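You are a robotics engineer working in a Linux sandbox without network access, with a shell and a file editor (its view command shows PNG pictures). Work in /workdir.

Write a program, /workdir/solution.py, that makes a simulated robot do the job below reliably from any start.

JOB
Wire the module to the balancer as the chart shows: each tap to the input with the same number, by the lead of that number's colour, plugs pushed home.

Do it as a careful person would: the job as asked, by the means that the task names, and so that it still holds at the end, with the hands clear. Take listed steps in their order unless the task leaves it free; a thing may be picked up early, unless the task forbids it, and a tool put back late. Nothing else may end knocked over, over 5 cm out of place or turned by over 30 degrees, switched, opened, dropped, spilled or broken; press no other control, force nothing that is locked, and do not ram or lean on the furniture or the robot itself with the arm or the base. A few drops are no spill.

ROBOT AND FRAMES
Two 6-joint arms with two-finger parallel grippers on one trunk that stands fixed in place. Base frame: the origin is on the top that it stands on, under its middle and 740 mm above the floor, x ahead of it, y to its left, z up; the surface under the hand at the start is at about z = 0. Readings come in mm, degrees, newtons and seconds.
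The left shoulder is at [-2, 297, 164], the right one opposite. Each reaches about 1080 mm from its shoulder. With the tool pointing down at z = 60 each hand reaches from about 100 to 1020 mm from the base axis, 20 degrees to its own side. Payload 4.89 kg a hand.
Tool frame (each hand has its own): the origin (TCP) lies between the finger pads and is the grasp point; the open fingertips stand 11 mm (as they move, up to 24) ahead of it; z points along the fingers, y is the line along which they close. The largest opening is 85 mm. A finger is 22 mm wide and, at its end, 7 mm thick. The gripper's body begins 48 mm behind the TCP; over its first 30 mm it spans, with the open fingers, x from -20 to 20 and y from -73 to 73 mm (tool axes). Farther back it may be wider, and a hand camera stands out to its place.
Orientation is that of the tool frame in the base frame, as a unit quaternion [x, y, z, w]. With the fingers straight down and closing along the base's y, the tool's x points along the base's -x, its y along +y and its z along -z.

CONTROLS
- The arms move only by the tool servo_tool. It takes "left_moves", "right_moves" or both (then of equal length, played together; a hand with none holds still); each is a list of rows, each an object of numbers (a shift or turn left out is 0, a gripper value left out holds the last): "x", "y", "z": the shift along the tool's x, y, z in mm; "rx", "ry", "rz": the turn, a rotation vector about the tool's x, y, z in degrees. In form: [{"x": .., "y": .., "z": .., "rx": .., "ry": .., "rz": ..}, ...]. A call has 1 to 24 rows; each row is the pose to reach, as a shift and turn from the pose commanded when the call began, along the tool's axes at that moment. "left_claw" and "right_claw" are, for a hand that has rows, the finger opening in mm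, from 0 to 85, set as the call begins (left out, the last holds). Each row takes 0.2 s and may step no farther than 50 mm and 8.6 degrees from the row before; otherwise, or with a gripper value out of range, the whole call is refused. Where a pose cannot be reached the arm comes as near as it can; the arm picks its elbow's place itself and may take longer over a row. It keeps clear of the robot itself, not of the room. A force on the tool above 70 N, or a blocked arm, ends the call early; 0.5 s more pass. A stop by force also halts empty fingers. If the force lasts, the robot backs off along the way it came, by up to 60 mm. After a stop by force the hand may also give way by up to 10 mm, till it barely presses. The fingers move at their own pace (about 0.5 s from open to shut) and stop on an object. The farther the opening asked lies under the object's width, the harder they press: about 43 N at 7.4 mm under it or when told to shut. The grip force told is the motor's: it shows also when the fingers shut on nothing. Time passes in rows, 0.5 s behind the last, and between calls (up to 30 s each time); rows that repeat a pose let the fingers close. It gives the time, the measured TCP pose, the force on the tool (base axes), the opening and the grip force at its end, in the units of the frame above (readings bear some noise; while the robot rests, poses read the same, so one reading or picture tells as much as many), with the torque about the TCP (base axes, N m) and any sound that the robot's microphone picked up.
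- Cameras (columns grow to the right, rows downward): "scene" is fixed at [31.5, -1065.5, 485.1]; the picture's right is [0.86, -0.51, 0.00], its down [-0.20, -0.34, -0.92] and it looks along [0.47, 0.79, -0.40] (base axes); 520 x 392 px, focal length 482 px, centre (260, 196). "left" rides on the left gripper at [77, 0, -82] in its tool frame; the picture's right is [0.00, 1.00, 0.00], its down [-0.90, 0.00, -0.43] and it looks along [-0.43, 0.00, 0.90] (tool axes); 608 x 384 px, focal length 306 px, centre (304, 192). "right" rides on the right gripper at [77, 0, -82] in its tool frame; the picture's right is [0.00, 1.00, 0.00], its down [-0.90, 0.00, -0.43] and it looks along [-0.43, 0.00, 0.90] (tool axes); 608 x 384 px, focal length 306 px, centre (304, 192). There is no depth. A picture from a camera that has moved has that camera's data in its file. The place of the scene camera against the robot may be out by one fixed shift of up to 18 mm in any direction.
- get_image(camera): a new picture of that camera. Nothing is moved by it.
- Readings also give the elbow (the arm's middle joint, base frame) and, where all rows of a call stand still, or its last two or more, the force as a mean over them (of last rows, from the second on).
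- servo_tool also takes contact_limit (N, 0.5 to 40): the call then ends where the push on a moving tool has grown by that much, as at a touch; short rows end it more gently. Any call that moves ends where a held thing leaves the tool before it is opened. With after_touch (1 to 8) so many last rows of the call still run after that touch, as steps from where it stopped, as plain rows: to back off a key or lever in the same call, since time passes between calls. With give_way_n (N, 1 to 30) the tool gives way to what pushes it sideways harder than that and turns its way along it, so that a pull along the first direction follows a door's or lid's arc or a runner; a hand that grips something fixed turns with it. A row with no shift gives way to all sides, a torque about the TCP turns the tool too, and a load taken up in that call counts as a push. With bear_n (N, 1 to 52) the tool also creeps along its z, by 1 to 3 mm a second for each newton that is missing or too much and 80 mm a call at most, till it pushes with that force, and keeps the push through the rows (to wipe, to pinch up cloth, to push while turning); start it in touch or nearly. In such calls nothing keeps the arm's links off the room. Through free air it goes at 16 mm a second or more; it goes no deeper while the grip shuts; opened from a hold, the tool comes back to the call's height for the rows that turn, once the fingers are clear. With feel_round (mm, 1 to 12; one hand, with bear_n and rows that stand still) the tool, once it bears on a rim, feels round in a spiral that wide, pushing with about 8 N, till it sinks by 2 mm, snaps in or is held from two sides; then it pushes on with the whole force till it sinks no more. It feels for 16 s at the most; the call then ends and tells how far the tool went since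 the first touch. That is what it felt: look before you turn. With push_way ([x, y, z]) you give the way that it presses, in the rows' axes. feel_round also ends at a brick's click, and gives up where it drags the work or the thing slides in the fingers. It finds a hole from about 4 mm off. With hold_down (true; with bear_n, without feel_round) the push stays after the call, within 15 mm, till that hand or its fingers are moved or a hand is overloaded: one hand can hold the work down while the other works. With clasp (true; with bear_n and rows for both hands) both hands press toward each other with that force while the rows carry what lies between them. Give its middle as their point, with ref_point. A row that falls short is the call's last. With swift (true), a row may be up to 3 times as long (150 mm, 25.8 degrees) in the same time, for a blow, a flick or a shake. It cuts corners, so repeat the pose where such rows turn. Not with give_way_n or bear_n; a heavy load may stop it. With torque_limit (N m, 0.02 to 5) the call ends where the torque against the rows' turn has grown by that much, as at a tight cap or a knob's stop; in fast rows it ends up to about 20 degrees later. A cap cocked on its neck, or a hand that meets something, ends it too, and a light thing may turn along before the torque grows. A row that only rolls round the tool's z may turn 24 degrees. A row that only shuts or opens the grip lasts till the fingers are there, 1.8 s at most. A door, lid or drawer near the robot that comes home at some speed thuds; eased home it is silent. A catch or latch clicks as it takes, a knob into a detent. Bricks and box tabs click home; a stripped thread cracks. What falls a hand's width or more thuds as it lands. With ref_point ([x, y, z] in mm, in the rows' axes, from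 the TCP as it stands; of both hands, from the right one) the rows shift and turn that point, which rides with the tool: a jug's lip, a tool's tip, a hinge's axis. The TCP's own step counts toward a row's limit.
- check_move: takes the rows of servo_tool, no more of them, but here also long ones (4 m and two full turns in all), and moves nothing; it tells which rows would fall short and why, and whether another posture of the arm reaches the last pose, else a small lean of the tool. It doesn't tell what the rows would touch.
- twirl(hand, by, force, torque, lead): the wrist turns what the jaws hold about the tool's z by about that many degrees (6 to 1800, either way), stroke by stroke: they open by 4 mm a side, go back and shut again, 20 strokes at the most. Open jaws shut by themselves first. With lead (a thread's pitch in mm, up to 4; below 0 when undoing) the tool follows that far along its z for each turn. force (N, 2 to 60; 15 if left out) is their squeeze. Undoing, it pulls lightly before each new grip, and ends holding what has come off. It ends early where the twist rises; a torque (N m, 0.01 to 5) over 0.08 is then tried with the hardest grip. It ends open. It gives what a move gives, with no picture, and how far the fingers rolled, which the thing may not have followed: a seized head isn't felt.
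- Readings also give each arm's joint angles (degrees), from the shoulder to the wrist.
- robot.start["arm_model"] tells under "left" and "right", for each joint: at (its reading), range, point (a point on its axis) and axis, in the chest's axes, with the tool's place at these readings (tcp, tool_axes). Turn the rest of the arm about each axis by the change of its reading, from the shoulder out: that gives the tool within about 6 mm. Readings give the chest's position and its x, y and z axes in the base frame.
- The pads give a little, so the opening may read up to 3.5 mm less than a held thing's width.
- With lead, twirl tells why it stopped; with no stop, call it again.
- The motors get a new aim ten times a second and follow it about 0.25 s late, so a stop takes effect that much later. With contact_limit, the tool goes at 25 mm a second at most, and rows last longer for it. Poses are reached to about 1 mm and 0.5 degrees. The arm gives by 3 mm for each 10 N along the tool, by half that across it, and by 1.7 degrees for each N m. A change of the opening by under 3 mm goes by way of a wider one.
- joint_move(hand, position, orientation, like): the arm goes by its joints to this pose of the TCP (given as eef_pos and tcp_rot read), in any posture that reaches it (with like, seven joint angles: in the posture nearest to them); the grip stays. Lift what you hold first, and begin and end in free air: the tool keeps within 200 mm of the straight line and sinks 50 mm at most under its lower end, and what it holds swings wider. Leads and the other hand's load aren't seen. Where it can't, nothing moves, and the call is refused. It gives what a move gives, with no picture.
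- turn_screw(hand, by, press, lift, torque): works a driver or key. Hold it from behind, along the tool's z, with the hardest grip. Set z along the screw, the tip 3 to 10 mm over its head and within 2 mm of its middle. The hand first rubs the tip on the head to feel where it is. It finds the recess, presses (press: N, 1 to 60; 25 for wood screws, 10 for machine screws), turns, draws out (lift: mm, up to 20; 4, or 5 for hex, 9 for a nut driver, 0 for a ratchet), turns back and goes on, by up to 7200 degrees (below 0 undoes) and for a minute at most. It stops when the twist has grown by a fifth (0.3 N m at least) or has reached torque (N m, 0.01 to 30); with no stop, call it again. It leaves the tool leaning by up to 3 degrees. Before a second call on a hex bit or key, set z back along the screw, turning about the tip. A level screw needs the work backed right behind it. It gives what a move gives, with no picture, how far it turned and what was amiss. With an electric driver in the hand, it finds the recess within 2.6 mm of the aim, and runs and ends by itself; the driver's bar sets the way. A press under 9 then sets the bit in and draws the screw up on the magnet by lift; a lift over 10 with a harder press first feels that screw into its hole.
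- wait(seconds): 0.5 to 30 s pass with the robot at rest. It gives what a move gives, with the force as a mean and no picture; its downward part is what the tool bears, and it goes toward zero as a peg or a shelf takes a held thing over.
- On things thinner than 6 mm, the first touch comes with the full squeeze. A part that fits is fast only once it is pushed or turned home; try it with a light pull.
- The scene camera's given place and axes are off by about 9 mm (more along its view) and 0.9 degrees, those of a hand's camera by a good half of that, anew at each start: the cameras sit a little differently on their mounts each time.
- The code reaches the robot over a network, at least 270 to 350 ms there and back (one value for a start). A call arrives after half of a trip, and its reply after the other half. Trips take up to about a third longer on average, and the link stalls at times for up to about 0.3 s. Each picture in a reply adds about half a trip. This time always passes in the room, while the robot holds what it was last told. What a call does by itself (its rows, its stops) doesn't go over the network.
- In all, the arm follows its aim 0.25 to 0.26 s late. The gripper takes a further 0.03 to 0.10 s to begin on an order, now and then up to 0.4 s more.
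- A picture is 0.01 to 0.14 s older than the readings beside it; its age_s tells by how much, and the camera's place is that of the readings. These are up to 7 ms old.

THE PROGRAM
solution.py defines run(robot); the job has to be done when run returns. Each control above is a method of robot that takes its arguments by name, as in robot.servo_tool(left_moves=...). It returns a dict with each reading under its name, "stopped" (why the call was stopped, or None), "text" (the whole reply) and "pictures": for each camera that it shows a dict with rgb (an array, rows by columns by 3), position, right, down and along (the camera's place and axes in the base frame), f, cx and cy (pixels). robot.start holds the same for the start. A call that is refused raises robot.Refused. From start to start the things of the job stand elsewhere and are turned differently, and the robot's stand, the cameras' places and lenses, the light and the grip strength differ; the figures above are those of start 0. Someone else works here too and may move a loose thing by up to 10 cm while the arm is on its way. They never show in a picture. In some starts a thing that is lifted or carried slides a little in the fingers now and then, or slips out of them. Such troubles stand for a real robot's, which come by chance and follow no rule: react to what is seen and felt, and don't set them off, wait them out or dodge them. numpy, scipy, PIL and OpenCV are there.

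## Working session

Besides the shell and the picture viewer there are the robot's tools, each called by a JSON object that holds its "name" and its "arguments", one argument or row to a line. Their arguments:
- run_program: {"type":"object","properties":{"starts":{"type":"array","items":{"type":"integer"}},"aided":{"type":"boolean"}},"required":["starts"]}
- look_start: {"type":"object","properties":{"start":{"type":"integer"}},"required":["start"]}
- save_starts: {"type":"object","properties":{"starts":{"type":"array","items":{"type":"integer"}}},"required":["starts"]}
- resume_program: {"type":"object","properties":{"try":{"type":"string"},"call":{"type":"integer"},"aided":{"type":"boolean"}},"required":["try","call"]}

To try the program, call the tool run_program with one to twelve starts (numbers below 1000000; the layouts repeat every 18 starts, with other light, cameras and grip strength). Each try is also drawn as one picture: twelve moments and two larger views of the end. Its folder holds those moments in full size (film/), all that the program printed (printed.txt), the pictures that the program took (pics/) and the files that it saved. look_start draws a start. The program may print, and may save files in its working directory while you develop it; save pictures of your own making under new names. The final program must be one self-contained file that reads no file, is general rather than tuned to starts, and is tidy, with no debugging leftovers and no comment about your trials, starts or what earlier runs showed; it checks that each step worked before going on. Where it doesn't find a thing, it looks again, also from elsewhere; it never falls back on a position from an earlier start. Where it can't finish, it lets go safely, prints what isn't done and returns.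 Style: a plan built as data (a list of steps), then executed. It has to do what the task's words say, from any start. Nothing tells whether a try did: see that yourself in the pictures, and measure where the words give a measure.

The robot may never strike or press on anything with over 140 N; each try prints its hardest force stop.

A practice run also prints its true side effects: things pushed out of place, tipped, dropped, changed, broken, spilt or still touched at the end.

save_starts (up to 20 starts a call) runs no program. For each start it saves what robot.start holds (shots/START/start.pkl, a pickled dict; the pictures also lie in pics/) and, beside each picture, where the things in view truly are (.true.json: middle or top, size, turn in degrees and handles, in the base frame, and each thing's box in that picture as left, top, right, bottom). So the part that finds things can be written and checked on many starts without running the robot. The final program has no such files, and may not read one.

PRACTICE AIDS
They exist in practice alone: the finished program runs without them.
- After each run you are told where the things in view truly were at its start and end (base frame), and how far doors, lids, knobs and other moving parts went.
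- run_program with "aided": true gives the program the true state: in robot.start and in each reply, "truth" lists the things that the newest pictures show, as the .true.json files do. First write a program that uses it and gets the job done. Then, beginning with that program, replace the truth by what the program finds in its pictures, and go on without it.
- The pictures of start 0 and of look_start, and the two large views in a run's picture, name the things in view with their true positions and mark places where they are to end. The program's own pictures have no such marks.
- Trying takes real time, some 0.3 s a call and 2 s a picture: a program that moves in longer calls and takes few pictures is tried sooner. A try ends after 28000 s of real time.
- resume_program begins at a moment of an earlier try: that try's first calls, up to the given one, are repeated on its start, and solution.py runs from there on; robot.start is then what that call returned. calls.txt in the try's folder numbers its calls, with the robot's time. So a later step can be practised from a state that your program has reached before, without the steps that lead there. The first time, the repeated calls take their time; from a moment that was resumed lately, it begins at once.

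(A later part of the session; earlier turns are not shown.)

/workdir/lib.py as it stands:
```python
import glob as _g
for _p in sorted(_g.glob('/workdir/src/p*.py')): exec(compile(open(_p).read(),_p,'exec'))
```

```bash
cd /workdir && cat src/p2_rig.py && cat src/p6_plug.py
```

```text
# ---------------------------------------------------------------- moving

STEP_MM, STEP_DEGREES = 46.0, 8.3
SWIFT_MM, SWIFT_DEGREES = 75.0, 17.0
LEASH, CARRY_LIMIT = 335.0, 9.0
PARKING = {hand: [pose([x, SIDE[hand] * y, z], DOWN) for x, y, z in
                  ((400, 370, 380), (400, 520, 380), (430, 220, 400), (370, 380, 580), (330, 660, 560), (200, 200, 580),
                   (130, 760, 480))]
           for hand in HANDS}
Load = namedtuple("Load", "clearance anchor leash")


def straight(A, B, step=STEP_MM):
    """Poses on the straight line from A (left out) to B."""
    count = int(max(distance(A[:3, 3], B[:3, 3]) / step, angle_between(A, B) / STEP_DEGREES)) + 1
    swing = Rotation.from_matrix(A[:3, :3].T @ B[:3, :3]).as_rotvec()
    return [pose(A[:3, 3] + t * (B[:3, 3] - A[:3, 3]), A[:3, :3] @ Rotation.from_rotvec(t * swing).as_matrix())
            for t in np.arange(1, count + 1) / count]


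def sweep(a, b):
    """Roughly how far the hand moves between two sets of joint angles."""
    return np.linalg.norm((a - b) * JOINT_SWEEP, axis=-1)


def joint_line(a, b, step=22.0):
    return np.linspace(a, b, int(sweep(a, b) / step) + 2)[1:]


def joint_path(hand, a, b, step, degrees):
    """Poses of the tool, at most so far apart, as the joints turn evenly from a (left out) to b."""
    poses = place_tool(hand, np.linspace(a, b, 21))
    longest = max(np.linalg.norm(np.diff(poses[:, :3, 3], axis=0), axis=1).max() / step,
                  angle_between(poses[1:], poses[:-1]).max() / degrees)
    return list(place_tool(hand, np.linspace(a, b, int(20 * longest) + 2)[1:]))


def explore(start, goal, allowed, patience, random):
    """Joint angles that lead from start to goal in allowed lines, found by growing a tree from each; or None."""
    trees = [[[start]], [[goal]]]
    for count in range(patience):
        branches, own = {}, count % 2
        target = trees[own][random.integers(len(trees[own]))][-1]
        target = target + random.normal(size=6) * random.choice([25, 60, 130, 260]) / JOINT_SWEEP
        for k in (own, 1 - own):
            branch = trees[k][sweep(np.array([branch[-1] for branch in trees[k]]), target).argmin()]
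            line = joint_line(branch[-1], target)
            free = np.cumprod(allowed(line)).sum()
            if free == len(line) or free > 2:
                target = line[-1] if free == len(line) else line[free - 2]
                branches[k] = branch + [target]
                trees[k].append(branches[k])
            if k not in branches:
                break
        else:
            if free == len(line):
                stops = branches[0] + branches[1][-2::-1]
                kept = [0]
                while kept[-1] < len(stops) - 1:
                    kept.append(next(k for k in range(len(stops) - 1, 0, -1)
                                     if k == kept[-1] + 1 or allowed(joint_line(stops[kept[-1]], stops[k])).all()))
                return [stops[k] for k in kept]
    return None


class Rig:
    """The two arms: their readings, and moves that keep clear of the room and of each other."""

    def __init__(self, robot):
        self.robot = robot
        self.solids, self.loose, self.aside, self.loads, self.mat = [], [], {}, {}, {}
        self.at, self.opening, self.force = {}, {}, {}
        self.heard, self.stopped, self.peak_force, self.random = [], None, 0.0, np.random.default_rng(0)
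        self.mount = {hand: (np.eye(4), np.zeros(3)) for hand in HANDS}
        self.read(robot.start)
        self.aim = dict(self.at)

    def read(self, reply):
        for hand in HANDS:
            axes = Rotation.from_quat(reply[hand + "_tcp_rot"]).as_matrix()
            self.at[hand] = pose(reply[hand + "_eef_pos"] + self.mount[hand][1], axes)
            self.opening[hand] = reply[hand + "_grip_width"]
            self.force[hand] = np.array(reply[hand + "_wrist_force"])

    def adopt(self, mounts):
        """Take over each camera's place on its hand and each arm's shift against the bench."""
        for hand in HANDS:
            change = mounts[hand][1] - self.mount[hand][1]
            self.at[hand], self.aim[hand] = shifted(self.at[hand], change), shifted(self.aim[hand], change)
        self.mount = mounts

    def times_heard(self, sound):
        return sum(line.count(sound) for line in self.heard)

    def picture(self, hand):
        return View(hand, self.robot.get_image(camera=hand)["pictures"][hand], self)

    def play(self, paths, claws=None, **options):
        """Run the hands along their lists of poses.  True if they came to the ends."""
        count = max(len(path) for path in paths.values())
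        paths = {hand: list(path) + [path[-1]] * (count - len(path)) for hand, path in paths.items()}
        arguments = {hand + "_claw": float(opening) for hand, opening in (claws or {}).items()}
        first = 0
        while first < count:
            last = first + 1
            while last < min(count, first + 24) and all(
                    angle_between(self.aim[hand], path[last]) < 165 for hand, path in paths.items()):
                last += 1
            for hand, path in paths.items():
                arguments[hand + "_moves"] = [self.row(inverse(self.aim[hand]) @ T) for T in path[first:last]]
            try:
                reply = self.robot.servo_tool(**arguments, **options)
            except self.robot.Refused as refusal:
                raise Trouble(f"a move was refused: {refusal}")
            self.read(reply)
            self.heard += [line for line in reply["text"].splitlines() if line.startswith("heard")]
            self.stopped = reply["stopped"]
            self.peak_force = max([self.peak_force, *map(float, re.findall(r"limit at (\d+)", self.stopped or ""))])
            arrived = self.stopped is None
            for hand, path in paths.items():
                at, goal = self.at[hand], path[last - 1]
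                off = max(distance(at[:3, 3], goal[:3, 3]) - 0.5 * np.linalg.norm(self.force[hand]), 3 * angle_between(at, goal))
                arrived &= off < 14
                if self.stopped and angle_between(self.aim[hand], goal) < 1 and angle_between(at, goal) < 2:
                    self.aim[hand] = pose(at[:3, 3], goal[:3, :3])
                else:
                    short = off > 4 or f"{hand} hand out of reach" in reply["text"]
                    self.aim[hand] = at if self.stopped or short or "bear_n" in options else goal
            if not arrived:
                return False
            arguments, first = {}, last
        return True

    @staticmethod
    def row(T):
        values = np.concatenate([T[:3, 3], Rotation.from_matrix(T[:3, :3]).as_rotvec(degrees=True)])
        return dict(zip(("x", "y", "z", "rx", "ry", "rz"), map(float, values)))

    def line(self, hand, goal, step=STEP_MM, **options):
        return self.play({hand: straight(self.aim[hand], goal, step)}, **options)

    def settle(self, hand, goal, tolerance, limit):
        """Go to the goal and nudge the hand till its readings agree.  False if it touched something."""
        if not self.line(hand, goal, contact_limit=limit):
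            return False
        for _ in range(5):
            error = carry(goal, [0, 0, 35]) - carry(self.at[hand], [0, 0, 35])
            if np.linalg.norm(error - 0.6 * goal[:3, 2] * (error @ goal[:3, 2])) < tolerance:
                break
            if not self.line(hand, shifted(self.aim[hand], 0.65 * error), contact_limit=limit):
                return False
        return True

    def claw(self, hand, opening):
        self.play({hand: [self.aim[hand]]}, {hand: opening})
        return self.opening[hand]

    def furnish(self, solids, loose):
        """Take note of what the arms must not touch, and of the spaces where loose leads and plugs may be."""
        self.solids, self.loose = solids, loose
        for hand in HANDS:
            parked = [posture(hand, T, 85) for T in PARKING[hand][3:6]]
            self.aside[hand] = [arm for arm in parked if room_gap(arm, solids, 8)[0] > 0]

    def gap(self, hand, poses, opening, margin=8.0, other=None):
        """For each pose, the room to spare; the other arm stands as given, or else makes way as best it can."""
        own = posture(hand, poses, opening)
        apart = np.max([arms_gap(own, arm) for arm in ([other] if other else self.aside[OTHER[hand]])], axis=0)
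        return np.min([room_gap(own, self.solids, margin), self_gap(own), apart, own.slack], axis=0)

    def headroom(self, hand, poses, opening):
        """For each pose, how far the hand is above the space where loose leads and plugs may be."""
        own = posture(hand, poses, opening)
        return np.min([(space.gap(own.hand) - own.radii).min(axis=1) for space in self.loose], axis=0)

    def standing(self, hand):
        return posture(hand, self.aim[hand], self.opening[hand])

    def corridor(self, hand, goal, opening):
        """A test of joint angles on the way to the goal: clear of all things, above the loose leads except at
        the ends, and within reach of a held lead's other end."""
        other, load = self.standing(OTHER[hand]), self.loads.get(hand, Load(0.0, None, 0.0))
        ends = np.array([self.aim[hand], goal])
        end_joints, end_headroom = solve_arm(hand, ends)[0], self.headroom(hand, ends, opening)
        cramped = min(self.gap(hand, ends[0], opening, -2, other)[0] - 1.5, 0)

        def allowed(joints):
            poses, away = place_tool(hand, joints), sweep(joints[:, None], end_joints)
            good = self.gap(hand, poses, opening, np.minimum(0.1 * away.min(axis=1) - 2, 8), other) >= cramped * (away[:, 0] < 200)
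            aside = np.linalg.norm(poses[:, None, :2, 3] - ends[:, :2, 3], axis=2)
            good &= self.headroom(hand, poses, opening) > np.minimum((end_headroom + 1.5 * aside - 12).min(axis=1), load.clearance - 6)
            if load.anchor is not None:
                leash = max(load.leash, distance(ends[0, :3, 3], load.anchor) + 15)
                good &= np.linalg.norm(poses[:, :3, 3] - load.anchor, axis=1) < leash
            return good

        return allowed

    def route(self, hand, goal, opening, patience):
        """A clear path to the goal: up, across and down if that will do, or else any that can be found."""
        allowed, clearance = self.corridor(hand, goal, opening), self.loads[hand].clearance if hand in self.loads else 0
        first, last = solve_arm(hand, [self.aim[hand], goal])[0]
        if not allowed(last[None])[0] or distance(place_tool(hand, last[None])[0], goal) > 0.1:
            return None
        ends = []
        for T in (self.aim[hand], goal):
            raised = [shifted(T, UP * by) for by in range(0, 260, 10)]
            ends.append(raised[np.argmax(self.headroom(hand, raised, opening) > clearance + 2)])
        top = max(T[2, 3] for T in ends)
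        for way in [ends] + [[shifted(T, UP * (top + rise - T[2, 3])) for T in ends] for rise in (0, 30, 80)]:
            stops = [first, *solve_arm(hand, way)[0], last]
            if allowed(np.vstack([joint_line(a, b) for a, b in itertools.pairwise(stops)])).all():
                break
        else:
            stops = explore(first, last, allowed, patience, self.random)
        if stops is None:
            return None
        steps = (STEP_MM, STEP_DEGREES) if hand in self.loads else (SWIFT_MM, SWIFT_DEGREES)
        legs = [joint_path(hand, a, b, *steps) for a, b in itertools.pairwise(stops) if sweep(a, b) > 0.01] or [[goal]]
        return [T for leg in legs for T in leg + leg[-1:] * (hand not in self.loads)]

    def go(self, hand, goal, patience, claw=None):
        """Go to the goal if there is a route: swiftly with an empty hand, feeling for a caught lead with a full one."""
        early = claw is not None and claw < self.opening[hand] + 2
        path = self.route(hand, goal, claw if early else self.opening[hand], patience)
        if path is None:
            return False
        manner = {"contact_limit": CARRY_LIMIT} if hand in self.loads else {"swift": True}
        arrived = self.play({hand: path}, {hand: claw} if early else None, **manner)
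        if self.stopped:
            raise Trouble(f"the {hand} hand was stopped on its way")
        if arrived and claw is not None and not early:
            self.claw(hand, claw)
        return arrived

    def travel(self, hand, goal, claw=None):
        """Take the hand to the goal; the other hand, if it is empty, makes way."""
        other = OTHER[hand]
        fixed = self.standing(other) if other in self.loads else None
        if self.gap(hand, goal, self.opening[hand] if claw is None else claw, -2, fixed)[0] > 0:
            for patience in (0, 100, 250):
                if patience > 100 and not self.loads:
                    self.park(hand, [self.aim[other]])
                if patience and fixed is None:
                    line = joint_line(*solve_arm(hand, [self.aim[hand], goal])[0], 120)
                    self.park(other, [*place_tool(hand, line), shifted(goal, UP * 80)])
                if self.go(hand, goal, patience, claw):
                    return
        raise NoWay(f"the {hand} hand finds no clear way")

    def park(self, hand, wanted):
        """Take an empty hand well away from the poses that are wanted for the other one."""
        other = posture(OTHER[hand], wanted, 85)
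        places = [self.aim[hand]] + [T for T in PARKING[hand] if self.gap(hand, T, 85)[0] > 0]
        merit = np.array([min(arms_gap(posture(hand, T, 85), other).min(), 120)
                          - 0.04 * distance(T[:3, 3], self.aim[hand][:3, 3]) for T in places])
        for k in itertools.takewhile(lambda k: k > 0, np.argsort(-merit)[:4]):
            if self.go(hand, places[k], 80):
                return


# ---------------------------------------------------------------- plugs

# A plug's frame: the origin is in the middle of its body, z runs along the pin and x along the lead's boot.
BODY = np.array([7.5, 6.5, 16.0])
PIN_LENGTH, PIN_TIP, BOOT_AT = 18.0, 34.0, 8.0
PIN_POINTS = np.array([[0, 0, z] for z in np.linspace(18, 32.5, 6)])
BOOT_POINTS = np.array([[x, 0, BOOT_AT] for x in np.linspace(9, 21.5, 6)])
LEAD_ROOT = np.array([17.0, 0.0, BOOT_AT])
BOOT_FOOT, BOOT_END = np.array([BODY[0], 0.0, BOOT_AT]), np.array([21.0, 0.0, BOOT_AT])
OUTLINE = np.vstack([Box(np.eye(4), 2 * BODY - 1.4).corners(), LEAD_ROOT, UP * PIN_TIP])
LOOK_ALIKE_TURNS = [pose(axes=turn([1, 0, 0], flip) @ turn(UP, roll)) for flip in (0, 180) for roll in (0, 90, 180, 270)]


def body_samples():
    """Points on the three faces and nine edges that an eye on the plug's positive side sees, with axis and extent."""
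    cells = [(np.arange(count) + 0.5) / count * 2 - 1 for count in (4, 4, 8)]
    faces, edges = [], []
    for axis in range(3):
        grid = list(itertools.product(*(cells[k] if k != axis else [1] for k in range(3))))
        area = 4 * BODY.prod() / BODY[axis] / len(grid)
        faces += [(*np.multiply(point, BODY - 0.3), axis, area) for point in grid]
        for signs in ((1, 1), (1, -1), (-1, 1)):
            length = 1.7 * BODY[axis] / len(cells[axis]) * (0.5 if signs == (1, 1) else 1)
            edges += [(*np.insert(np.array(signs, float), axis, 0.85 * t) * (BODY - 0.45), axis, length) for t in cells[axis]]
    return np.array(faces), np.array(edges)


FACE_SAMPLES, EDGE_SAMPLES = body_samples()


class Patch:
    """The part of a view round a point, made ready for scoring poses of a plug of one colour."""

    SIZE, SCALE, DIRECTIONS = 240, 2.0, 12

    def __init__(self, view, colour, point):
        self.view = view
        self.zoom = self.SCALE * view.depth(point) / view.f
        self.origin = self.SIZE / 2 - self.zoom * view.project(point)
        warp = np.column_stack([np.eye(2) * self.zoom, self.origin])

        def cut(image, outside=0.0, flags=cv2.INTER_LINEAR):
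            return cv2.warpAffine(image.astype(np.float32), warp, (self.SIZE,) * 2, flags=flags, borderValue=outside)

        self.known_depth = cut(np.minimum(view.known_depth, 1e4), flags=cv2.INTER_NEAREST)
        red, green, blue = np.log(cut(view.rgb * (MAT_PAINT / view.mat), tuple(MAT_PAINT)) + 0.04).transpose(2, 0, 1)
        gold = np.clip(((red + green) / 2 - blue - 0.05) / 0.5, 0, 1) * np.exp(-np.maximum(np.abs(red - green - 0.15) - 0.15, 0) * 6)
        regions = [cut(evidence(view, colour)), gold]
        self.regions = {blur: [cv2.GaussianBlur(region, (0, 0), blur * self.SCALE * k) for region, k in zip(regions, (1, 0.55))]
                        for blur in (2.4, 1.1)}
        light = cv2.GaussianBlur(cut(np.log(view.rgb + 20.0), (4.5,) * 3), (0, 0), 0.6 * self.SCALE)
        across, down = (cv2.Sobel(light, -1, *order) * (self.SCALE / 8) for order in ((1, 0), (0, 1)))
        angles = np.arange(self.DIRECTIONS) * np.pi / self.DIRECTIONS
        slopes = np.array([np.linalg.norm(np.cos(a) * down - np.sin(a) * across, axis=2) for a in angles], np.float32)
        slopes = np.maximum(slopes - np.roll(slopes, self.DIRECTIONS // 2, axis=0), 0)
        self.edges = (slopes / (slopes + 0.07)).reshape(-1, self.SIZE)

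    def score(self, poses, blur, pin=1.0):
        """How well each pose fits, and what a perfect fit would get; both in square mm of the plug's outline."""
        view = self.view
        eye = np.einsum("nji,nj->ni", poses[:, :3, :3], view.eye - poses[:, :3, 3])
        toward, signs = unit(eye), np.where(eye < 0, -1.0, 1.0)[:, None]
        facing, across = np.abs(toward), np.sqrt(np.maximum(1 - toward ** 2, 0))
        stalks = np.vstack([PIN_POINTS, BOOT_POINTS])
        local = np.concatenate([FACE_SAMPLES[:, :3] * signs, stalks + 0 * signs, EDGE_SAMPLES[:, :3] * signs], axis=1)
        axes = poses[:, :3, :3].transpose(0, 2, 1) @ view.T[:3, :3]
        middle = ((poses[:, :3, 3] - view.eye) @ view.T[:3, :3])[:, None]
        camera = (local @ axes + middle).astype(np.float32)
        pixels = camera[..., :2] / camera[..., 2:] * np.float32(view.f * self.zoom)
        pixels += (view.middle * self.zoom + self.origin).astype(np.float32)
        seen = camera[..., 2] < cv2.remap(self.known_depth, pixels, None, cv2.INTER_NEAREST) + 3

        steps, spread = -stalks / (toward[:, None] + 1e-9), BODY / (facing[:, None] + 1e-9)
        enter, leave = (steps - spread).max(axis=2), (steps + spread).min(axis=2)
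        free = enter > leave
        free[:, :6] |= leave[:, :6] < 0
        face_axis, edge_axis = FACE_SAMPLES[:, 3].astype(int), EDGE_SAMPLES[:, 3].astype(int)
        weights = np.concatenate([FACE_SAMPLES[:, 4] * facing[:, face_axis],
                                  free * np.repeat(across[:, [2, 0]] * [30 * pin, 20], 6, axis=1),
                                  2.6 * EDGE_SAMPLES[:, 4] * across[:, edge_axis]], axis=1) * seen

        slant = axes[..., :2] - middle[..., :2] * axes[..., 2:] / middle[..., 2:]
        direction = np.round(np.arctan2(slant[..., 1], slant[..., 0]) * self.DIRECTIONS / np.pi) % self.DIRECTIONS
        n = len(FACE_SAMPLES)
        pixels[:, n + 12:, 1] += direction[:, edge_axis] * self.SIZE
        own, gold = self.regions[blur]
        values = np.concatenate([cv2.remap(image, np.ascontiguousarray(part), None, cv2.INTER_LINEAR) for image, part in
                                 zip((own, gold, own, self.edges), np.split(pixels, [n, n + 6, n + 12], axis=1))], axis=1)
        along = unit(slant[:, 2]).astype(np.float32)[:, None] * self.SCALE
        aside = along[..., ::-1] * np.float32([1, -1])
        flanks = [cv2.remap(gold, pixels[:, n:n + 6] + k * aside, None, cv2.INTER_LINEAR) for k in (-3.3, -1, 1, 3.3)]
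        cap = cv2.remap(gold, pixels[:, n + 5:n + 6] + along * np.float32([[0], [2.8]]), None, cv2.INTER_LINEAR)
        values[:, n:n + 6] = 0.4 * (values[:, n:n + 6] + flanks[1] + flanks[2]) - 0.5 * (flanks[0] + flanks[3]) - 0.2
        values[:, n + 5] += 1.5 * (cap[:, 0] - cap[:, 1]) - 0.7
        values[:, n + 12:] -= 0.15
        return (values * weights).sum(axis=1), 0.75 * weights.sum(axis=1)


def climb(score, poses, spreads, tries, random):
    """Improve each pose by random steps.  Gives the poses and their scores, best first."""
    best = score(poses)
    for spread in spreads:
        children = jiggled(np.repeat(poses, tries, axis=0), spread, random).reshape(len(poses), tries, 4, 4)
        scores = score(children.reshape(-1, 4, 4)).reshape(len(poses), tries)
        better = scores.max(axis=1) > best
        poses = np.where(better[:, None, None], children[np.arange(len(poses)), scores.argmax(axis=1)], poses)
        best = np.maximum(best, scores.max(axis=1))
    order = np.argsort(-best)
    return poses[order], best[order]


def shrinking(first, last, count, shape=(1, 1, 1, 4, 4, 7)):
    return np.outer(np.geomspace(first, last, count), shape)


Fit = namedtuple("Fit", "T quality lead")


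def fit_plug(views, colour, point, things, strips, holes):
    """The pose of the plug near the point, how well it fits (1 is perfect), and its lead over any other pose.

    It keeps out of the things, but its pin may be in one of the holes and its lead may be pinched in a strip."""
    random = np.random.default_rng(1)
    patches = [Patch(view, colour, point) for view in views]
    things, strips = ([box for box in boxes if box.gap(point) < 45] for boxes in (things, strips))
    holes = holes[np.linalg.norm(holes - point, axis=1) < 50]

    def score(poses, blur=1.1):
        outline = OUTLINE @ poses[:, :3, :3].transpose(0, 2, 1) + poses[:, None, :3, 3]
        gaps = np.min([outline[..., 2]] + [thing.gap(outline) for thing in things], axis=0)
        for hole in holes:
            gaps[np.linalg.norm(outline[:, -1, :2] - hole[:2], axis=1) < 3, -1] = 0
        for strip in strips:
            gaps[strip.gap(outline[:, -2]) < 0, -2] = 0
        sunk = np.maximum(-gaps - 0.8, 0).sum(axis=1)
        return sum(patch.score(poses, blur)[0] for patch in patches) - 6 * len(patches) * sunk

    def rough(poses):
        return score(poses, 2.4)

    poses = np.tile(np.eye(4), (2500, 1, 1))
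    poses[:, :3, :3] = Rotation.from_quat(random.normal(size=(2500, 4))).as_matrix()
    poses[:, :3, 3] = point + random.normal(size=(2500, 3)) * 4.5
    upright = [pose(hole + UP * BODY[2], turn(UP, yaw) @ DOWN) for hole in holes for yaw in range(0, 360, 45)]
    poses = np.concatenate([poses[np.argsort(-rough(poses))[:24]], np.reshape(upright, (-1, 4, 4))])
    poses, _ = climb(rough, poses, shrinking(4, 1.5, 6), 10, random)
    poses = np.array([T @ change for T in poses[:3] for change in LOOK_ALIKE_TURNS] + list(poses[3:8]))
    poses, _ = climb(score, poses, shrinking(2.2, 0.7, 7), 12, random)
    poses = np.array([poses[0] @ change for change in LOOK_ALIKE_TURNS] + list(poses[1:4]))
    poses, scores = climb(score, poses, shrinking(1.2, 0.3, 9), 20, random)
    (T, *_), (best, *_) = climb(score, poses[:2], shrinking(0.6, 0.15, 8), 60, random)
    ideal = sum(patch.score(T[None], 1.1)[1][0] for patch in patches) + 150
    rival = max([s for other, s in zip(poses, scores) if angle_between(other, T) > 45], default=0)
    return Fit(T, best / ideal, (best - rival) / ideal)


PINCHED = {"pin": np.array([[0, 0, 19], [0, 0, 33]]), "top": np.array([[-7, 0, -14], [7, 0, -14], [0, 0, 8]])}


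def fit_held(views, colour, tool, grip, kind):
    """The pose of a held plug in the tool's frame, starting from the grip as last known, and how well it fits."""
    random = np.random.default_rng(1)
    patches = [Patch(view, colour, carry(tool @ grip, [0, 0, 9])) for view in views]
    pinched, pin = carry(grip, PINCHED[kind]).mean(axis=0), 8.0 if kind == "top" else 1.0

    def score(grips, blur=1.1):
        points = PINCHED[kind] @ grips[:, :3, :3].transpose(0, 2, 1) + grips[:, None, :3, 3]
        strain = 12 * (points[..., 1] ** 2).sum(axis=1) + 3 * np.linalg.norm(points.mean(axis=1) - pinched, axis=1)
        strain += 0.5 * angle_between(grips, grip)
        return sum(patch.score(tool @ grips, blur, pin)[0] for patch in patches) - pin * strain

    rolls = range(-165, 181, 15) if kind == "pin" else [0]
    grips = np.array([pose(pinched + [x, 0, z], turn([0, 1, 0], pitch)) @ pose(-pinched) @ grip @ pose(axes=turn(UP, roll))
                      for pitch in range(-48, 49, 8) for roll in rolls for x, z in ((0, 0), (-4, 0), (4, 0), (0, 4), (0, 9))])
    shape = (1, 1, 1, 3, 3, 6) if kind == "pin" else (1, 0.4, 1, 1, 4, 1)
    grips = np.concatenate([grip[None], grips[np.argsort(-score(grips, 2.4))[:9]]])
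    grips, _ = climb(score, grips, shrinking(2, 0.5, 8, shape), 20, random)
    (best, *_), _ = climb(score, grips[:2], shrinking(0.6, 0.12, 9, shape), 60, random)
    found, ideal = np.sum([patch.score((tool @ best)[None], 1.1, pin) for patch in patches], axis=0)[:, 0]
    return best, found / (ideal + 100)
```

```bash
cd /workdir && cat hooks.py e10.py t42.py t37.py; sed -n 1,110p src/p1_body.py
```

```text
import pickle, time, sys
LIMIT = 3600
np.set_printoptions(precision=1, suppress=True, linewidth=200)
LOG = open('log.txt', 'w', buffering=1); STATE = dict(t=0, truth=[], n=0, calls=0, tag='')
def log(*a): print(f"{STATE['t']:.0f}#{STATE['calls']}", *[round(float(x), 2) if isinstance(x, (float, np.floating)) else x for x in a], file=LOG)
def pack(v, tag):
    d = {k: x for k, x in v.__dict__.items() if k not in ('shares', 'known_depth', 'faces', 'rgb')}; d['png'] = cv2.imencode('.png', v.rgb)[1]; d['tag'] = tag; return d
class Spy:
    def __init__(s, robot): s.robot, s.start, s.Refused = robot, robot.start, robot.Refused
    def __getattr__(s, name):
        def call(**k):
            r = getattr(s.robot, name)(**k); STATE['calls'] += 1; STATE['t'] = r.get('t', STATE['t'])
            if r.get('truth'): STATE['truth'] = r['truth']
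            if STATE['t'] > LIMIT: raise TimeoutError
            extra = [l[:230] for l in r['text'].split('\n') if l and not l.startswith(('t:', 'left_', 'right_', 'chest', 'stops so', 'hardest', 'left joints', 'right joints'))]
            if 'out of reach' in r['text']:
                with open('reach.pkl', 'ab') as f: pickle.dump(dict(t=STATE['t'], text=extra, at={h: pose(r[h + '_eef_pos'], Rotation.from_quat(r[h + '_tcp_rot']).as_matrix()) for h in HANDS}, w={h: r[h + '_grip_width'] for h in HANDS}), f)
            if name != 'get_image' and extra:
                h = 'left' if 'left_moves' in k else 'right'
                log('   .', h[0], np.array(r[h + '_eef_pos']), 'F', r[h + '_wrist_force'], 'w', r[h + '_grip_width'], *[e.replace('the force on the tool changed by as much as was asked', 'LIMIT').split('; the commanded')[0] for e in extra])
            return r
        return call
def true_near(T, colour):
    c = carry(T, [0, 0, 9]); tr = STATE['truth']; tr = tr if isinstance(tr, list) else tr.get('things', [])
    P = [np.array(x['centre']) for x in tr if x['name'].startswith(colour + ' plug')]
    P = [p - c for p in P if distance(p, c) < 25]
    return ('true-est', P[0]) if P else ()
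_look = Bench.look
def look(self, hand, T=None):
    v = _look(self, hand, T); v.n = STATE['n']; STATE['n'] += 1
    with open(f'view{v.n:03d}.pkl', 'wb') as f: pickle.dump(dict(pack(v, STATE['tag']), rows=dict(self.rows), t=STATE['t']), f)
    return v
Bench.look = look
_fit_held = fit_held
def fit_held(views, colour, tool, grip, kind):
    g, q = _fit_held(views, colour, tool, grip, kind)
    log('  held', colour, kind, [v.n for v in views], 'q', q, 'tip moved', carry(g, [0, 0, 34]) - carry(grip, [0, 0, 34]), 'deg', angle_between(g, grip), *true_near(tool @ g, colour))
    with open('fits.pkl', 'ab') as f: pickle.dump(dict(what='held', views=[v.n for v in views], colour=colour, tool=tool, grip=grip, kind=kind, T=tool @ g, q=q), f)
    return g, q
_fit_plug = fit_plug
def fit_plug(views, colour, point, things, strips, holes):
    fit = _fit_plug(views, colour, point, things, strips, holes)
    log('  fit', colour, [v.n for v in views], fit.T[:3, 3], 'q', fit.quality, 'lead', fit.lead, 'pin z', fit.T[2, 2], 'boot z', fit.T[2, 0], 'root', min(s.gap(carry(fit.T, LEAD_ROOT)) for s in strips), *true_near(fit.T, colour))
    with open('fits.pkl', 'ab') as f: pickle.dump(dict(what='fit', views=[v.n for v in views], colour=colour, point=point, T=fit.T, q=fit.quality), f)
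    return fit
_furnish = Bench.furnish
def furnish(self):
    _furnish(self); pickle.dump(dict(rows=self.rows, chart=self.chart, mounts=self.rig.mount, mat=self.rig.mat), open('bench.pkl', 'wb'))
Bench.furnish = furnish
def traced(cls, name, show=lambda *a: ()):
    f = getattr(cls, name)
    def g(self, *a):
        STATE['tag'] = name; log(name, *show(self, *a))
        try: return f(self, *a)
        except Trouble as t: log('  TROUBLE in', name, ':', t); raise
    setattr(cls, name, g)
traced(Job, 'locate', lambda s, l: ('=====', l.colour, [k.box for k in s.open_sockets(l)], 'stuck', l.stuck, 'pinched', l.pinched)); traced(Job, 'connect'); traced(Job, 'free')
traced(Job, 'study', lambda s, l, p: (p,))
traced(Handler, 'seize', lambda s, g, T, c, co, a, st=None: (g.kind, g.hand, 'merit', g.merit, 'open', g.opening, 'slant', np.degrees(np.arccos(-g.T[2, 2])), 'wound', int(co.bend), int(wrapped(heading(T) - co.start)), 'anchor', a))
traced(Handler, 'brush'); traced(Handler, 'lift'); traced(Handler, 'work_free', lambda s, k, T: (carry(inverse(k.T), s.plug()[:3, 3]), s.rig.opening[s.hold.hand], 'F', s.rig.force[s.hold.hand]))
traced(Handler, 'receive', lambda s, k, g: (s.plug()[:3, 3],)); traced(Handler, 'tow', lambda s, p, side: (p,)); traced(Bench, 'find_module_again')
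_shut = Handler.shut
def shut(self, hand, kind): r = _shut(self, hand, kind); r or log('  shut', hand, kind, self.rig.opening[hand]); return r
Handler.shut = shut
_follow = Bench.keep_to_rings
def follow_module(self, views):
    old = self.rows['module'].copy(); r = _follow(self, views); d = (self.rows['module'] - old) * [1, 1, 57.3]
    if not r or np.abs(d).max() > 1: log('  module', r, d)
    return r
Bench.keep_to_rings = follow_module
_label = Bench.label_seen
def label_seen(self, view):
    r = _label(self, view); log('  label', view.n, None if r is None else (r - self.rows['module']) * [1, 1, 57.3]); return r
Bench.label_seen = label_seen
_travel = Rig.travel
def travel(self, hand, goal, claw=None):
    try: return _travel(self, hand, goal, claw)
    except NoWay:
        if hand in self.loads or self.loads:
            log('  noway', hand, goal[:3, 3], 'from', self.aim[hand][:3, 3])
            with open('noway.pkl', 'ab') as f: pickle.dump(dict(t=STATE['t'], hand=hand, goal=goal, claw=claw, aim=dict(self.aim), opening=dict(self.opening), loads={h: tuple(l) for h, l in self.loads.items()}), f)
        raise
Rig.travel = travel
traced(Handler, 'hand_over'); traced(Handler, 'insert', lambda s, k: (k,)); traced(Handler, 'put_down', lambda s, p, o: (p,)); traced(Handler, 'give_up')
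_press = Handler.press
def press(self, k): r = _press(self, k); log('press', k, r, 'HIGH' if r > HOME_WITHIN else 'MISSING' if r < -3.5 else ''); return r
Handler.press = press
_push = Handler.push_in
def push_in(self, home): n = self.rig.times_heard('snap'); _push(self, home); log('  pushed', self.height(home), 'snap', self.rig.times_heard('snap') - n, 'F', self.rig.force[self.hold.hand][2], 'boot', int(heading(home)), 'winding', int(self.hold.winding(self.rig.at[self.hold.hand])[0]), 'view', self.bench.look(self.hold.hand).n if self.height(home) > HOME_WITHIN else '')
_gauge = Handler.gauge
def gauge(self, k, home): g = self.hold.grip; r = _gauge(self, k, home); log('  gauge', r, (self.hold.grip - g)[2, 3]); return r
Handler.gauge = gauge
_up = Handler.comes_up
def comes_up(self, f): r = _up(self, f); log('  comes up', r, 'w', self.rig.opening[self.hold.hand]); return r
Handler.comes_up = comes_up
Handler.push_in = push_in
_run = run
def run(robot):
    try: _run(Spy(robot))
    except TimeoutError: print('dev time limit')
    finally: import resource; log('cpu', time.process_time(), 'MB', resource.getrusage(0).ru_maxrss // 1000)
def print(*a, file=None, _print=print, **k):
    if file is None:
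        log('PRINT', *a)
        if not a[0].startswith('wire lead'): _print(*a)
    else: _print(*a, file=file, **k)

import os
LIMIT = 420
KNOWN = {1:[('green',(393,-326,17))], 2:[('yellow',(228,-470,10))], 3:[('white',(449,-328,10)),('yellow',(225,-250,12))], 5:[('white',(177,-262,12))], 8:[('black',(515,317,20))], 9:[('blue',(509,-425,13))], 12:[('green',(447,-1,15))]}
_play = Rig.play
def play(self, paths, claws=None, **o):
    r = _play(self, paths, claws, **o); h = next(iter(paths))
    if STATE['tag'] in ('plough', 'work_free'):
        tag = STATE['tag']; n = len(paths[h])
        log('    play', n, r, self.at[h][:3, 3], 'F', self.force[h], 'w', self.opening[h], *(('view', STATE['job'].bench.look(h).n) if n > 3 else ()))
    return r
Rig.play = play
traced(Handler, 'plough')
class Freed(Exception): pass
_lay = Job.lay_down
def lay_down(self, lead, origin):
    _lay(self, lead, origin)
    if lead.pinched is None and STATE.get('freeing'): raise Freed
Job.lay_down = lay_down
_free = Job.free
def free(self, *a):
    STATE['freeing'] = True
    try: return _free(self, *a)
    finally: STATE['freeing'] = False
Job.free = free
_cands = Job.candidates
def candidates(self, lead, views):
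    c = _cands(self, lead, views); return sorted(c, key=lambda f: distance(f.point, STATE['p']) > 75)
Job.candidates = candidates
def _run(robot):
    job = STATE['job'] = Job(robot); start = int(re.search(r'start_?(\d+)', os.getcwd())[1])
    job.find_boxes(); job.read_chart()
    for colour, p in KNOWN[start % 18]:
        n = [l.colour for l in job.leads].index(colour); job.leads[n].hints = [np.array(p, float)]
        STATE['p'] = p
        try: job.execute(Step('wire lead', Job.wire, (n + 1, True), 4)); log('RESULT', colour, 'NOT freed')
        except Freed: log('RESULT', colour, 'FREED')
    job.retire()
from dv import *
import glob,sys
KNOWN = {1:[('green',(393,-326,17))], 2:[('yellow',(228,-470,10))], 3:[('white',(449,-328,10)),('yellow',(225,-250,12))], 5:[('white',(177,-262,12))], 8:[('black',(515,317,20))], 9:[('blue',(509,-425,13))], 12:[('green',(447,-1,15))]}
for lay in map(int,sys.argv[1:]):
  for colour,p in KNOWN[lay]:
    print('==',lay,colour)
    for run in ('024','026','027','029'):
        name=f'{run}_start{lay}'
        try: r=Run(name); f=open(f'runs/{name}/fits.pkl','rb')
        except Exception: continue
        fits=[]
        try:
            while 1: fits.append(pickle.load(f))
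        except EOFError: pass
        strip=min(r.b.strips(),key=lambda s:s.gap(np.array(p,float))); out,wall=outward(strip,pose(p)); F=pose(wall*[1,1,0],frame(UP,out)); o=[]
        for x in fits:
            if x['colour']==colour and x['what']=='fit' and x['q']>0.5 and distance(x['T'][:3,3],p)<50:
                T=min((x['T'] @ roll for roll in LOOK_ALIKE_TURNS[:4]), key=lambda T: max(strip.gap(carry(T, LEAD_ROOT)), 5)); L=inverse(F)@T
                o.append('[%d: piv %.0f,%.0f,%.0f roll %.0f pitch %.0f yaw %.0f]'%(x['views'][0],*carry(L,BOOT_END),-np.degrees(np.arcsin(L[2,0])),np.degrees(np.arcsin(L[2,2])),np.degrees(np.arcsin(L[0,2]))))
        print(run,*o[:7])
from dv import *
import time,sys
S=pickle.load(open('snags.pkl','rb'))
for name,colour,T,points,own,rows,ns in S:
    if name.startswith('024') or int(name.split('start')[1])>18: continue
    r=Run(name); r.b.rows=rows; r.b.furnish(); rig=r.rig; t=time.time()
    job=Job.__new__(Job); job.rig,job.bench=rig,r.b; H=job.handler=Handler(rig,r.b)
    strip=job.strip_beside(T[:3,3]); T=min((T @ roll for roll in LOOK_ALIKE_TURNS[:4]), key=lambda T: max(strip.gap(carry(T, LEAD_ROOT)), 5)); L=inverse(strip.T)@T
    print(name[1:],colour,end=' '); out,wall=outward(strip,T); pinch=carry(T,BOOT_END)
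    g=job.freeing_grasp(Lead(0,colour),T,strip,points,own); print('%.1fs'%(time.time()-t),end=' ')
    if g is None: print(None); continue
    side=-np.sign(g.T[:3,1]@out); W=ploughing(T,strip,g.T[:3,:3],PLOUGH)
    S_=[H.stroke(g.hand,W[-1],side,pinch,turn(UP,y)@out,4) for y in (86,0,-86)]
    print(g.hand,side,np.round(g.T[:3,2],2),round(g.merit),'yaws',[round(wrapped(bearing(-side*w[:3,1])-bearing(out))) for w in W[::5]],'strokes',[(len(a),len(b))+((round(b[-1][2,3]),round(distance(carry(a[-1],[0,side*21,17.7]),pinch))) if b else ()) for a,b in S_])
"""Wire the module to the balancer: eight leads, sixteen right-angle banana plugs.

A plug that stands is taken from above.  A plug that lies is taken by its pin and passed
in the air to the other hand, which then holds it pin-down.  A plug that cannot be taken
either way is first moved to a free place.  Lengths are in mm, poses are 4 x 4 matrices.
"""
import contextlib
import functools
import itertools
import re
from collections import namedtuple

import cv2
import numpy as np
from scipy import ndimage
from scipy.optimize import least_squares, linear_sum_assignment
from scipy.spatial.transform import Rotation

HANDS = ("left", "right")
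OTHER = {"left": "right", "right": "left"}
SIDE = {"left": 1.0, "right": -1.0}
UP = np.array([0.0, 0.0, 1.0])
DOWN = np.diag([-1.0, 1.0, -1.0])


class Trouble(Exception):
    """A step did not work out; the caller looks again and tries another way."""


class NoWay(Trouble):
    """A hand has no clear way to where it is wanted."""


# ---------------------------------------------------------------- poses

def pose(position=(0, 0, 0), axes=np.eye(3)):
    T = np.eye(4)
    T[:3, :3], T[:3, 3] = axes, position
    return T


def turn(axis, degrees):
    return Rotation.from_rotvec(unit(axis) * degrees, degrees=True).as_matrix()


def unit(v):
    v = np.asarray(v, float)
    return v / (np.linalg.norm(v, axis=-1, keepdims=True) + 1e-12)


def frame(z, x):
    """Axes with the given z, and x as near to the given one as it can be."""
    z = unit(z)
    x = unit(x - z * np.dot(x, z))
    return np.column_stack([x, np.cross(z, x), z])


def inverse(T):
    return pose(-T[:3, :3].T @ T[:3, 3], T[:3, :3].T)


def carry(T, points):
    return np.asarray(points) @ T[:3, :3].T + T[:3, 3]


def shifted(T, by):
    return pose(T[:3, 3] + by, T[:3, :3])


def backed(T, by):
    return shifted(T, -by * T[:3, 2])


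def jiggled(poses, spread, random):
    """Each pose shifted and turned at random along its own axes; the spread is in mm and degrees."""
    steps = random.normal(size=(len(poses), 6)) * spread * random.uniform(0.2, 1.3, (len(poses), 1))
    change = np.tile(np.eye(4), (len(poses), 1, 1))
    change[:, :3, :3], change[:, :3, 3] = Rotation.from_rotvec(steps[:, 3:], degrees=True).as_matrix(), steps[:, :3]
    return poses @ change


def angle_between(A, B):
    return np.degrees(np.arccos(np.clip((np.sum(A[..., :3, :3] * B[..., :3, :3], axis=(-2, -1)) - 1) / 2, -1, 1)))


def distance(a, b):
    return float(np.linalg.norm(np.subtract(a, b)))


def dots(a, b):
    return np.sum(a * b, axis=-1)


def wrapped(degrees):
    return (degrees + 180) % 360 - 180


def bearing(v):
    return np.degrees(np.arctan2(v[..., 1], v[..., 0]))


def heading(T):
    """The bearing of the x axis once the pose is swung, the shortest way, till its z points down."""
    return np.degrees(np.arctan2(T[..., 1, 0] + T[..., 0, 1], T[..., 0, 0] - T[..., 1, 1]))


class Box:
    """A solid box: the pose of its middle, its size, and the paints that parts of it could be taken for."""

    def __init__(self, T, size, paints=()):
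```

```bash
cd /workdir && cat dv.py | head -40; python3 t42.py 1 2 3 5 8 9 12 2>&1 | cut -c1-330
```

```text
from lib import *
import pickle
def load(path):
    d=pickle.load(open(path,'rb')); vs=[]
    for x in d['views']:
        v=View.__new__(View); v.__dict__.update(x); vs.append(v)
        if 'png' in x: v.rgb=cv2.imdecode(x['png'],1)
    for h in HANDS:
        m=[np.median(v.rgb[:240:4,::4],axis=(0,1)) for v in vs[:13] if v.hand==h]
        for v in vs:
            if v.hand==h and not hasattr(v,'mat'): v.mat=np.median(m,axis=0)
    d['views']=vs; return d
def sheet(ims,out,cols,sc=1,labels=None):
    ims=[cv2.resize(np.ascontiguousarray(i),None,fx=sc,fy=sc,interpolation=cv2.INTER_CUBIC if sc>1 else cv2.INTER_AREA) for i in ims]
    H=max(i.shape[0] for i in ims);W=max(i.shape[1] for i in ims)
    rows=(len(ims)+cols-1)//cols
    M=np.zeros((rows*H,cols*W,3),np.uint8)
    for k,i in enumerate(ims):
        if i.ndim==2: i=np.dstack([i]*3)
        i=i.copy()
        if labels: cv2.putText(i,str(labels[k]),(3,12),0,0.4,(255,0,255),1)
        M[k//cols*H:k//cols*H+i.shape[0],k%cols*W:k%cols*W+i.shape[1]]=i
    cv2.imwrite(out,M[...,::-1])
def ortho(v,x0,x1,y0,y1,z,res=1.0,grid=50):
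    xs=np.arange(x1,x0,-res); ys=np.arange(y1,y0,-res)
    X,Y=np.meshgrid(xs,ys,indexing='ij')
    p=v.project(np.dstack([X,Y,np.full_like(X,z)])).astype(np.float32)
    im=cv2.remap(v.rgb,p[...,0],p[...,1],cv2.INTER_CUBIC)
    if grid:
        for x in range(int(np.ceil(x0/grid))*grid,int(x1),grid):
            r=int((x1-x)/res); im[min(r,len(xs)-1),::4]=(255,0,0); cv2.putText(im,str(x),(0,r),0,0.35,(255,255,0),1)
        for y in range(int(np.ceil(y0/grid))*grid,int(y1),grid):
            c=int((y1-y)/res); im[::4,min(c,len(ys)-1)]=(255,0,0); cv2.putText(im,str(y),(c,im.shape[0]-3),0,0.35,(255,255,0),1)
    return im
def draw_box(im,v,b,col=(255,0,255),sc=1):
    c=b.corners()
    for i in range(8):
        for j in range(i+1,8):
            if bin(i^j).count('1')==1:
                P=c[i]+np.linspace(0,1,12)[:,None]*(c[j]-c[i]); P=P[v.depth(P)>20]
== 1 green
024 [16: piv -8,-12,17 roll -14 pitch -25 yaw -9] [30: piv -7,-8,17 roll -12 pitch -26 yaw -9] [35: piv -6,-8,18 roll -14 pitch -28 yaw -8] [40: piv -6,-8,17 roll -12 pitch -27 yaw -8] [45: piv -6,-9,19 roll -14 pitch -29 yaw -6]
026 [16: piv -8,-11,17 roll -13 pitch -25 yaw -9] [23: piv -6,-8,17 roll -8 pitch -30 yaw -7] [30: piv -6,-9,18 roll -9 pitch -31 yaw -3] [35: piv -6,-9,18 roll -10 pitch -31 yaw -3] [42: piv -6,-9,18 roll -7 pitch -36 yaw -1] [49: piv -6,-9,19 roll -9 pitch -33 yaw -2] [56: piv -6,-9,19 roll -9 pitch -34 yaw -2]
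027 [16: piv -8,-11,17 roll -14 pitch -26 yaw -9] [23: piv -3,-10,23 roll -22 pitch -20 yaw 16] [29: piv -4,-8,19 roll -15 pitch -30 yaw 10] [37: piv -5,-8,19 roll -11 pitch -33 yaw 12]
029 [16: piv -8,-12,17 roll -14 pitch -25 yaw -9] [22: piv 4,-34,25 roll -43 pitch -24 yaw -66] [22: piv 4,-35,25 roll -42 pitch -23 yaw -67] [28: piv 2,-32,26 roll -47 pitch -27 yaw -63] [28: piv 3,-32,27 roll -47 pitch -27 yaw -63] [28: piv 3,-32,27 roll -47 pitch -27 yaw -63] [35: piv 3,-32,26 roll -47 pitch -27 yaw -63]
== 2 yellow
024 [16: piv -10,-5,16 roll -14 pitch 6 yaw -9] [21: piv -10,-5,14 roll -7 pitch -7 yaw -13] [26: piv -11,-4,15 roll -8 pitch -13 yaw -10] [26: piv -11,-5,14 roll -6 pitch -12 yaw -11] [41: piv -11,-4,14 roll -9 pitch -22 yaw -12] [46: piv -11,-4,15 roll -9 pitch -22 yaw -13]
026 [16: piv -10,-5,10 roll -0 pitch 6 yaw -10] [21: piv -10,-5,21 roll -2 pitch 8 yaw -19] [21: piv -10,-5,18 roll 4 pitch 9 yaw -19] [21: piv -10,-5,18 roll 5 pitch 9 yaw -19] [30: piv -10,-6,19 roll 42 pitch 15 yaw -39]
027 [16: piv -10,-5,11 roll -2 pitch 6 yaw -10] [24: piv -12,-8,13 roll -5 pitch -29 yaw -8] [29: piv -12,-6,17 roll -12 pitch -27 yaw -7] [36: piv -12,-7,15 roll -7 pitch -31 yaw -12]
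029 [16: piv -10,-5,15 roll -13 pitch 9 yaw -9] [21: piv -10,-5,15 roll -15 pitch 8 yaw -9] [26: piv -10,-5,11 roll -0 pitch 6 yaw -10] [31: piv -10,-5,15 roll -11 pitch 7 yaw -9]
== 3 white
024 [16: piv -10,39,18 roll -22 pitch 7 yaw 3] [21: piv -10,38,15 roll 43 pitch 12 yaw -6] [26: piv -9,38,14 roll 46 pitch 11 yaw -5] [26: piv -12,39,19 roll 32 pitch 11 yaw -6] [33: piv -12,39,22 roll 29 pitch 21 yaw -7] [48: piv -12,40,23 roll 27 pitch 19 yaw -9] [54: piv -10,38,22 roll 23 pitch -19 yaw -3]
026 [16: piv -10,39,18 roll -21 pitch 6 yaw 3] [23: piv -8,38,16 roll 45 pitch 7 yaw -0] [23: piv -7,39,16 roll 46 pitch 7 yaw -0] [23: piv -7,39,16 roll 47 pitch 7 yaw -0] [31: piv -9,46,16 roll 56 pitch 2 yaw -63] [31: piv -9,46,16 roll 57 pitch 2 yaw -63] [31: piv -8,47,15 roll 59 pitch 2 yaw -64]
027 [16: piv -10,39,18 roll -21 pitch 6 yaw 3] [23: piv -9,39,15 roll -8 pitch -26 yaw 7] [30: piv -5,39,23 roll -38 pitch 3 yaw 4] [35: piv -7,38,21 roll -34 pitch 2 yaw 4]
029 [16: piv -10,39,18 roll -21 pitch 7 yaw 3] [22: piv -10,39,18 roll -18 pitch 9 yaw 3]
== 3 yellow
024 [64: piv -4,-19,20 roll -17 pitch 19 yaw 20] [74: piv -4,-19,19 roll -13 pitch 17 yaw 20] [74: piv -4,-19,20 roll -15 pitch 17 yaw 19] [80: piv -4,-19,19 roll -13 pitch 18 yaw 20]
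026 [39: piv -4,-19,18 roll -13 pitch 16 yaw 19] [46: piv -4,-19,20 roll -12 pitch 23 yaw 16] [53: piv -4,-19,21 roll -11 pitch 26 yaw 14] [60: piv -4,-20,21 roll -10 pitch 27 yaw 13] [67: piv -4,-19,20 roll -9 pitch 28 yaw 13] [74: piv -4,-20,20 roll -10 pitch 28 yaw 13] [81: piv -4,-19,20 roll -9 pitch 28 yaw 13]
027 [40: piv -4,-19,20 roll -16 pitch 18 yaw 20] [45: piv -4,-19,18 roll -13 pitch 17 yaw 19] [50: piv -4,-19,17 roll -11 pitch 17 yaw 19] [55: piv -4,-18,18 roll -13 pitch 18 yaw 19]
029
== 5 white
024 [17: piv -7,44,17 roll -16 pitch 7 yaw 11] [22: piv -6,43,19 roll -11 pitch 20 yaw 15] [27: piv -6,43,18 roll -9 pitch 17 yaw 15] [32: piv -6,44,17 roll -11 pitch 17 yaw 15] [32: piv -6,44,18 roll -13 pitch 17 yaw 15] [32: piv -6,44,19 roll -13 pitch 17 yaw 15] [39: piv -6,44,17 roll -3 pitch 19 yaw 15]
026 [17: piv -7,44,18 roll -18 pitch 7 yaw 11] [24: piv -7,44,17 roll -6 pitch 20 yaw 15] [31: piv -7,44,18 roll -6 pitch 22 yaw 15] [38: piv -6,43,20 roll -12 pitch 23 yaw 16]
027 [17: piv -7,44,19 roll -20 pitch 7 yaw 11] [24: piv -7,45,16 roll -15 pitch -16 yaw 6] [31: piv 1,46,20 roll 5 pitch 10 yaw 29] [37: piv 1,46,23 roll 2 pitch 5 yaw 26]
029 [17: piv -7,44,17 roll -16 pitch 6 yaw 11] [17: piv -7,44,17 roll -16 pitch 6 yaw 10] [17: piv -7,44,17 roll -16 pitch 6 yaw 11] [25: piv -10,39,17 roll 21 pitch 69 yaw -20] [30: piv -10,39,17 roll 21 pitch 69 yaw -20] [36: piv -9,40,17 roll 21 pitch 69 yaw -21]
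== 8 black
024 [16: piv -5,33,11 roll 14 pitch 3 yaw -9] [16: piv -5,34,13 roll 11 pitch 3 yaw -9] [16: piv -6,34,15 roll 5 pitch 4 yaw -8] [30: piv -6,35,15 roll 9 pitch -20 yaw -10] [35: piv -1,40,20 roll 46 pitch -43 yaw 24]
026 [16: piv -6,34,16 roll 3 pitch 3 yaw -8] [16: piv -6,34,15 roll 4 pitch 3 yaw -8] [24: piv -5,35,16 roll 16 pitch -3 yaw -5] [31: piv -5,35,16 roll 17 pitch -4 yaw -5] [38: piv -5,35,16 roll 16 pitch -4 yaw -4] [45: piv -5,35,16 roll 19 pitch -5 yaw -3] [45: piv -6,35,17 roll 18 pitch -7 yaw -2]
027 [16: piv -6,33,15 roll 4 pitch 3 yaw -9] [23: piv -7,35,15 roll 5 pitch -44 yaw -9] [28: piv -6,35,15 roll 9 pitch -42 yaw -8] [33: piv -5,35,13 roll 13 pitch -41 yaw -8]
029 [19: piv -6,33,16 roll 1 pitch 2 yaw -8] [19: piv -5,33,13 roll 9 pitch 2 yaw -9] [26: piv -2,41,18 roll 12 pitch -59 yaw -6] [32: piv -1,37,22 roll 20 pitch -63 yaw 24] [38: piv -1,36,23 roll 31 pitch -53 yaw 30]
== 9 blue
024 [16: piv -11,-54,14 roll -7 pitch -6 yaw 0] [16: piv -11,-55,16 roll -14 pitch -5 yaw 2] [16: piv -11,-55,16 roll -14 pitch -6 yaw 1] [23: piv -9,-52,18 roll 17 pitch -13 yaw 5] [28: piv -8,-54,20 roll 51 pitch 5 yaw 37] [33: piv -5,-53,17 roll 61 pitch 6 yaw 39] [45: piv -5,-53,17 roll 62 pitch 7 yaw 36]
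026 [16: piv -11,-55,19 roll -21 pitch -6 yaw 2] [23: piv -8,-54,16 roll 55 pitch -2 yaw 26] [29: piv -13,-56,21 roll 60 pitch -22 yaw -13] [34: piv -13,-56,21 roll 51 pitch -13 yaw -19] [39: piv -14,-56,21 roll 50 pitch -11 yaw -19]
027 [16: piv -11,-55,19 roll -20 pitch -6 yaw 2] [25: piv -14,-55,21 roll 2 pitch 38 yaw -1] [30: piv -13,-56,19 roll 7 pitch 37 yaw -2] [35: piv -13,-56,19 roll 6 pitch 37 yaw -1] [35: piv -14,-55,21 roll 2 pitch 39 yaw -0]
029 [16: piv -11,-55,18 roll -18 pitch -6 yaw 2] [21: piv -11,-55,19 roll -19 pitch -7 yaw 3] [26: piv -11,-54,18 roll -17 pitch -3 yaw 3] [31: piv -10,-55,20 roll -22 pitch -5 yaw 3]
== 12 green
024 [16: piv -10,-79,20 roll -14 pitch -4 yaw -25] [16: piv -10,-79,21 roll -17 pitch -4 yaw -25] [22: piv -11,-77,23 roll 2 pitch 4 yaw -36] [27: piv 1,-82,5 roll 1 pitch 0 yaw 77] [41: piv 17,-104,8 roll -4 pitch 2 yaw -20]
026 [16: piv -10,-79,20 roll -13 pitch -4 yaw -25] [16: piv -10,-79,21 roll -17 pitch -4 yaw -25] [24: piv -10,-78,23 roll -2 pitch -7 yaw -32] [29: piv -9,-78,24 roll 12 pitch 7 yaw 3] [36: piv -10,-78,27 roll 7 pitch 18 yaw 7] [41: piv -10,-77,28 roll 6 pitch 28 yaw 4] [48: piv 0,-77,28 roll -9 pitch 70 yaw 18]
027 [16: piv -10,-79,21 roll -17 pitch -3 yaw -25] [16: piv -10,-79,21 roll -18 pitch -4 yaw -25] [24: piv 16,-55,7 roll -0 pitch 1 yaw -41]
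029 [16: piv -10,-78,20 roll -14 pitch -4 yaw -25] [16: piv -10,-79,22 roll -17 pitch -4 yaw -25] [23: piv -10,-78,19 roll -11 pitch -1 yaw -29] [23: piv -10,-79,22 roll -18 pitch -2 yaw -29] [30: piv -11,-79,20 roll -13 pitch -6 yaw -31] [30: piv -10,-79,21 roll -16 pitch -5 yaw -31] [30: piv -10,-79,22 roll -17 pitch -6 yaw -3
```

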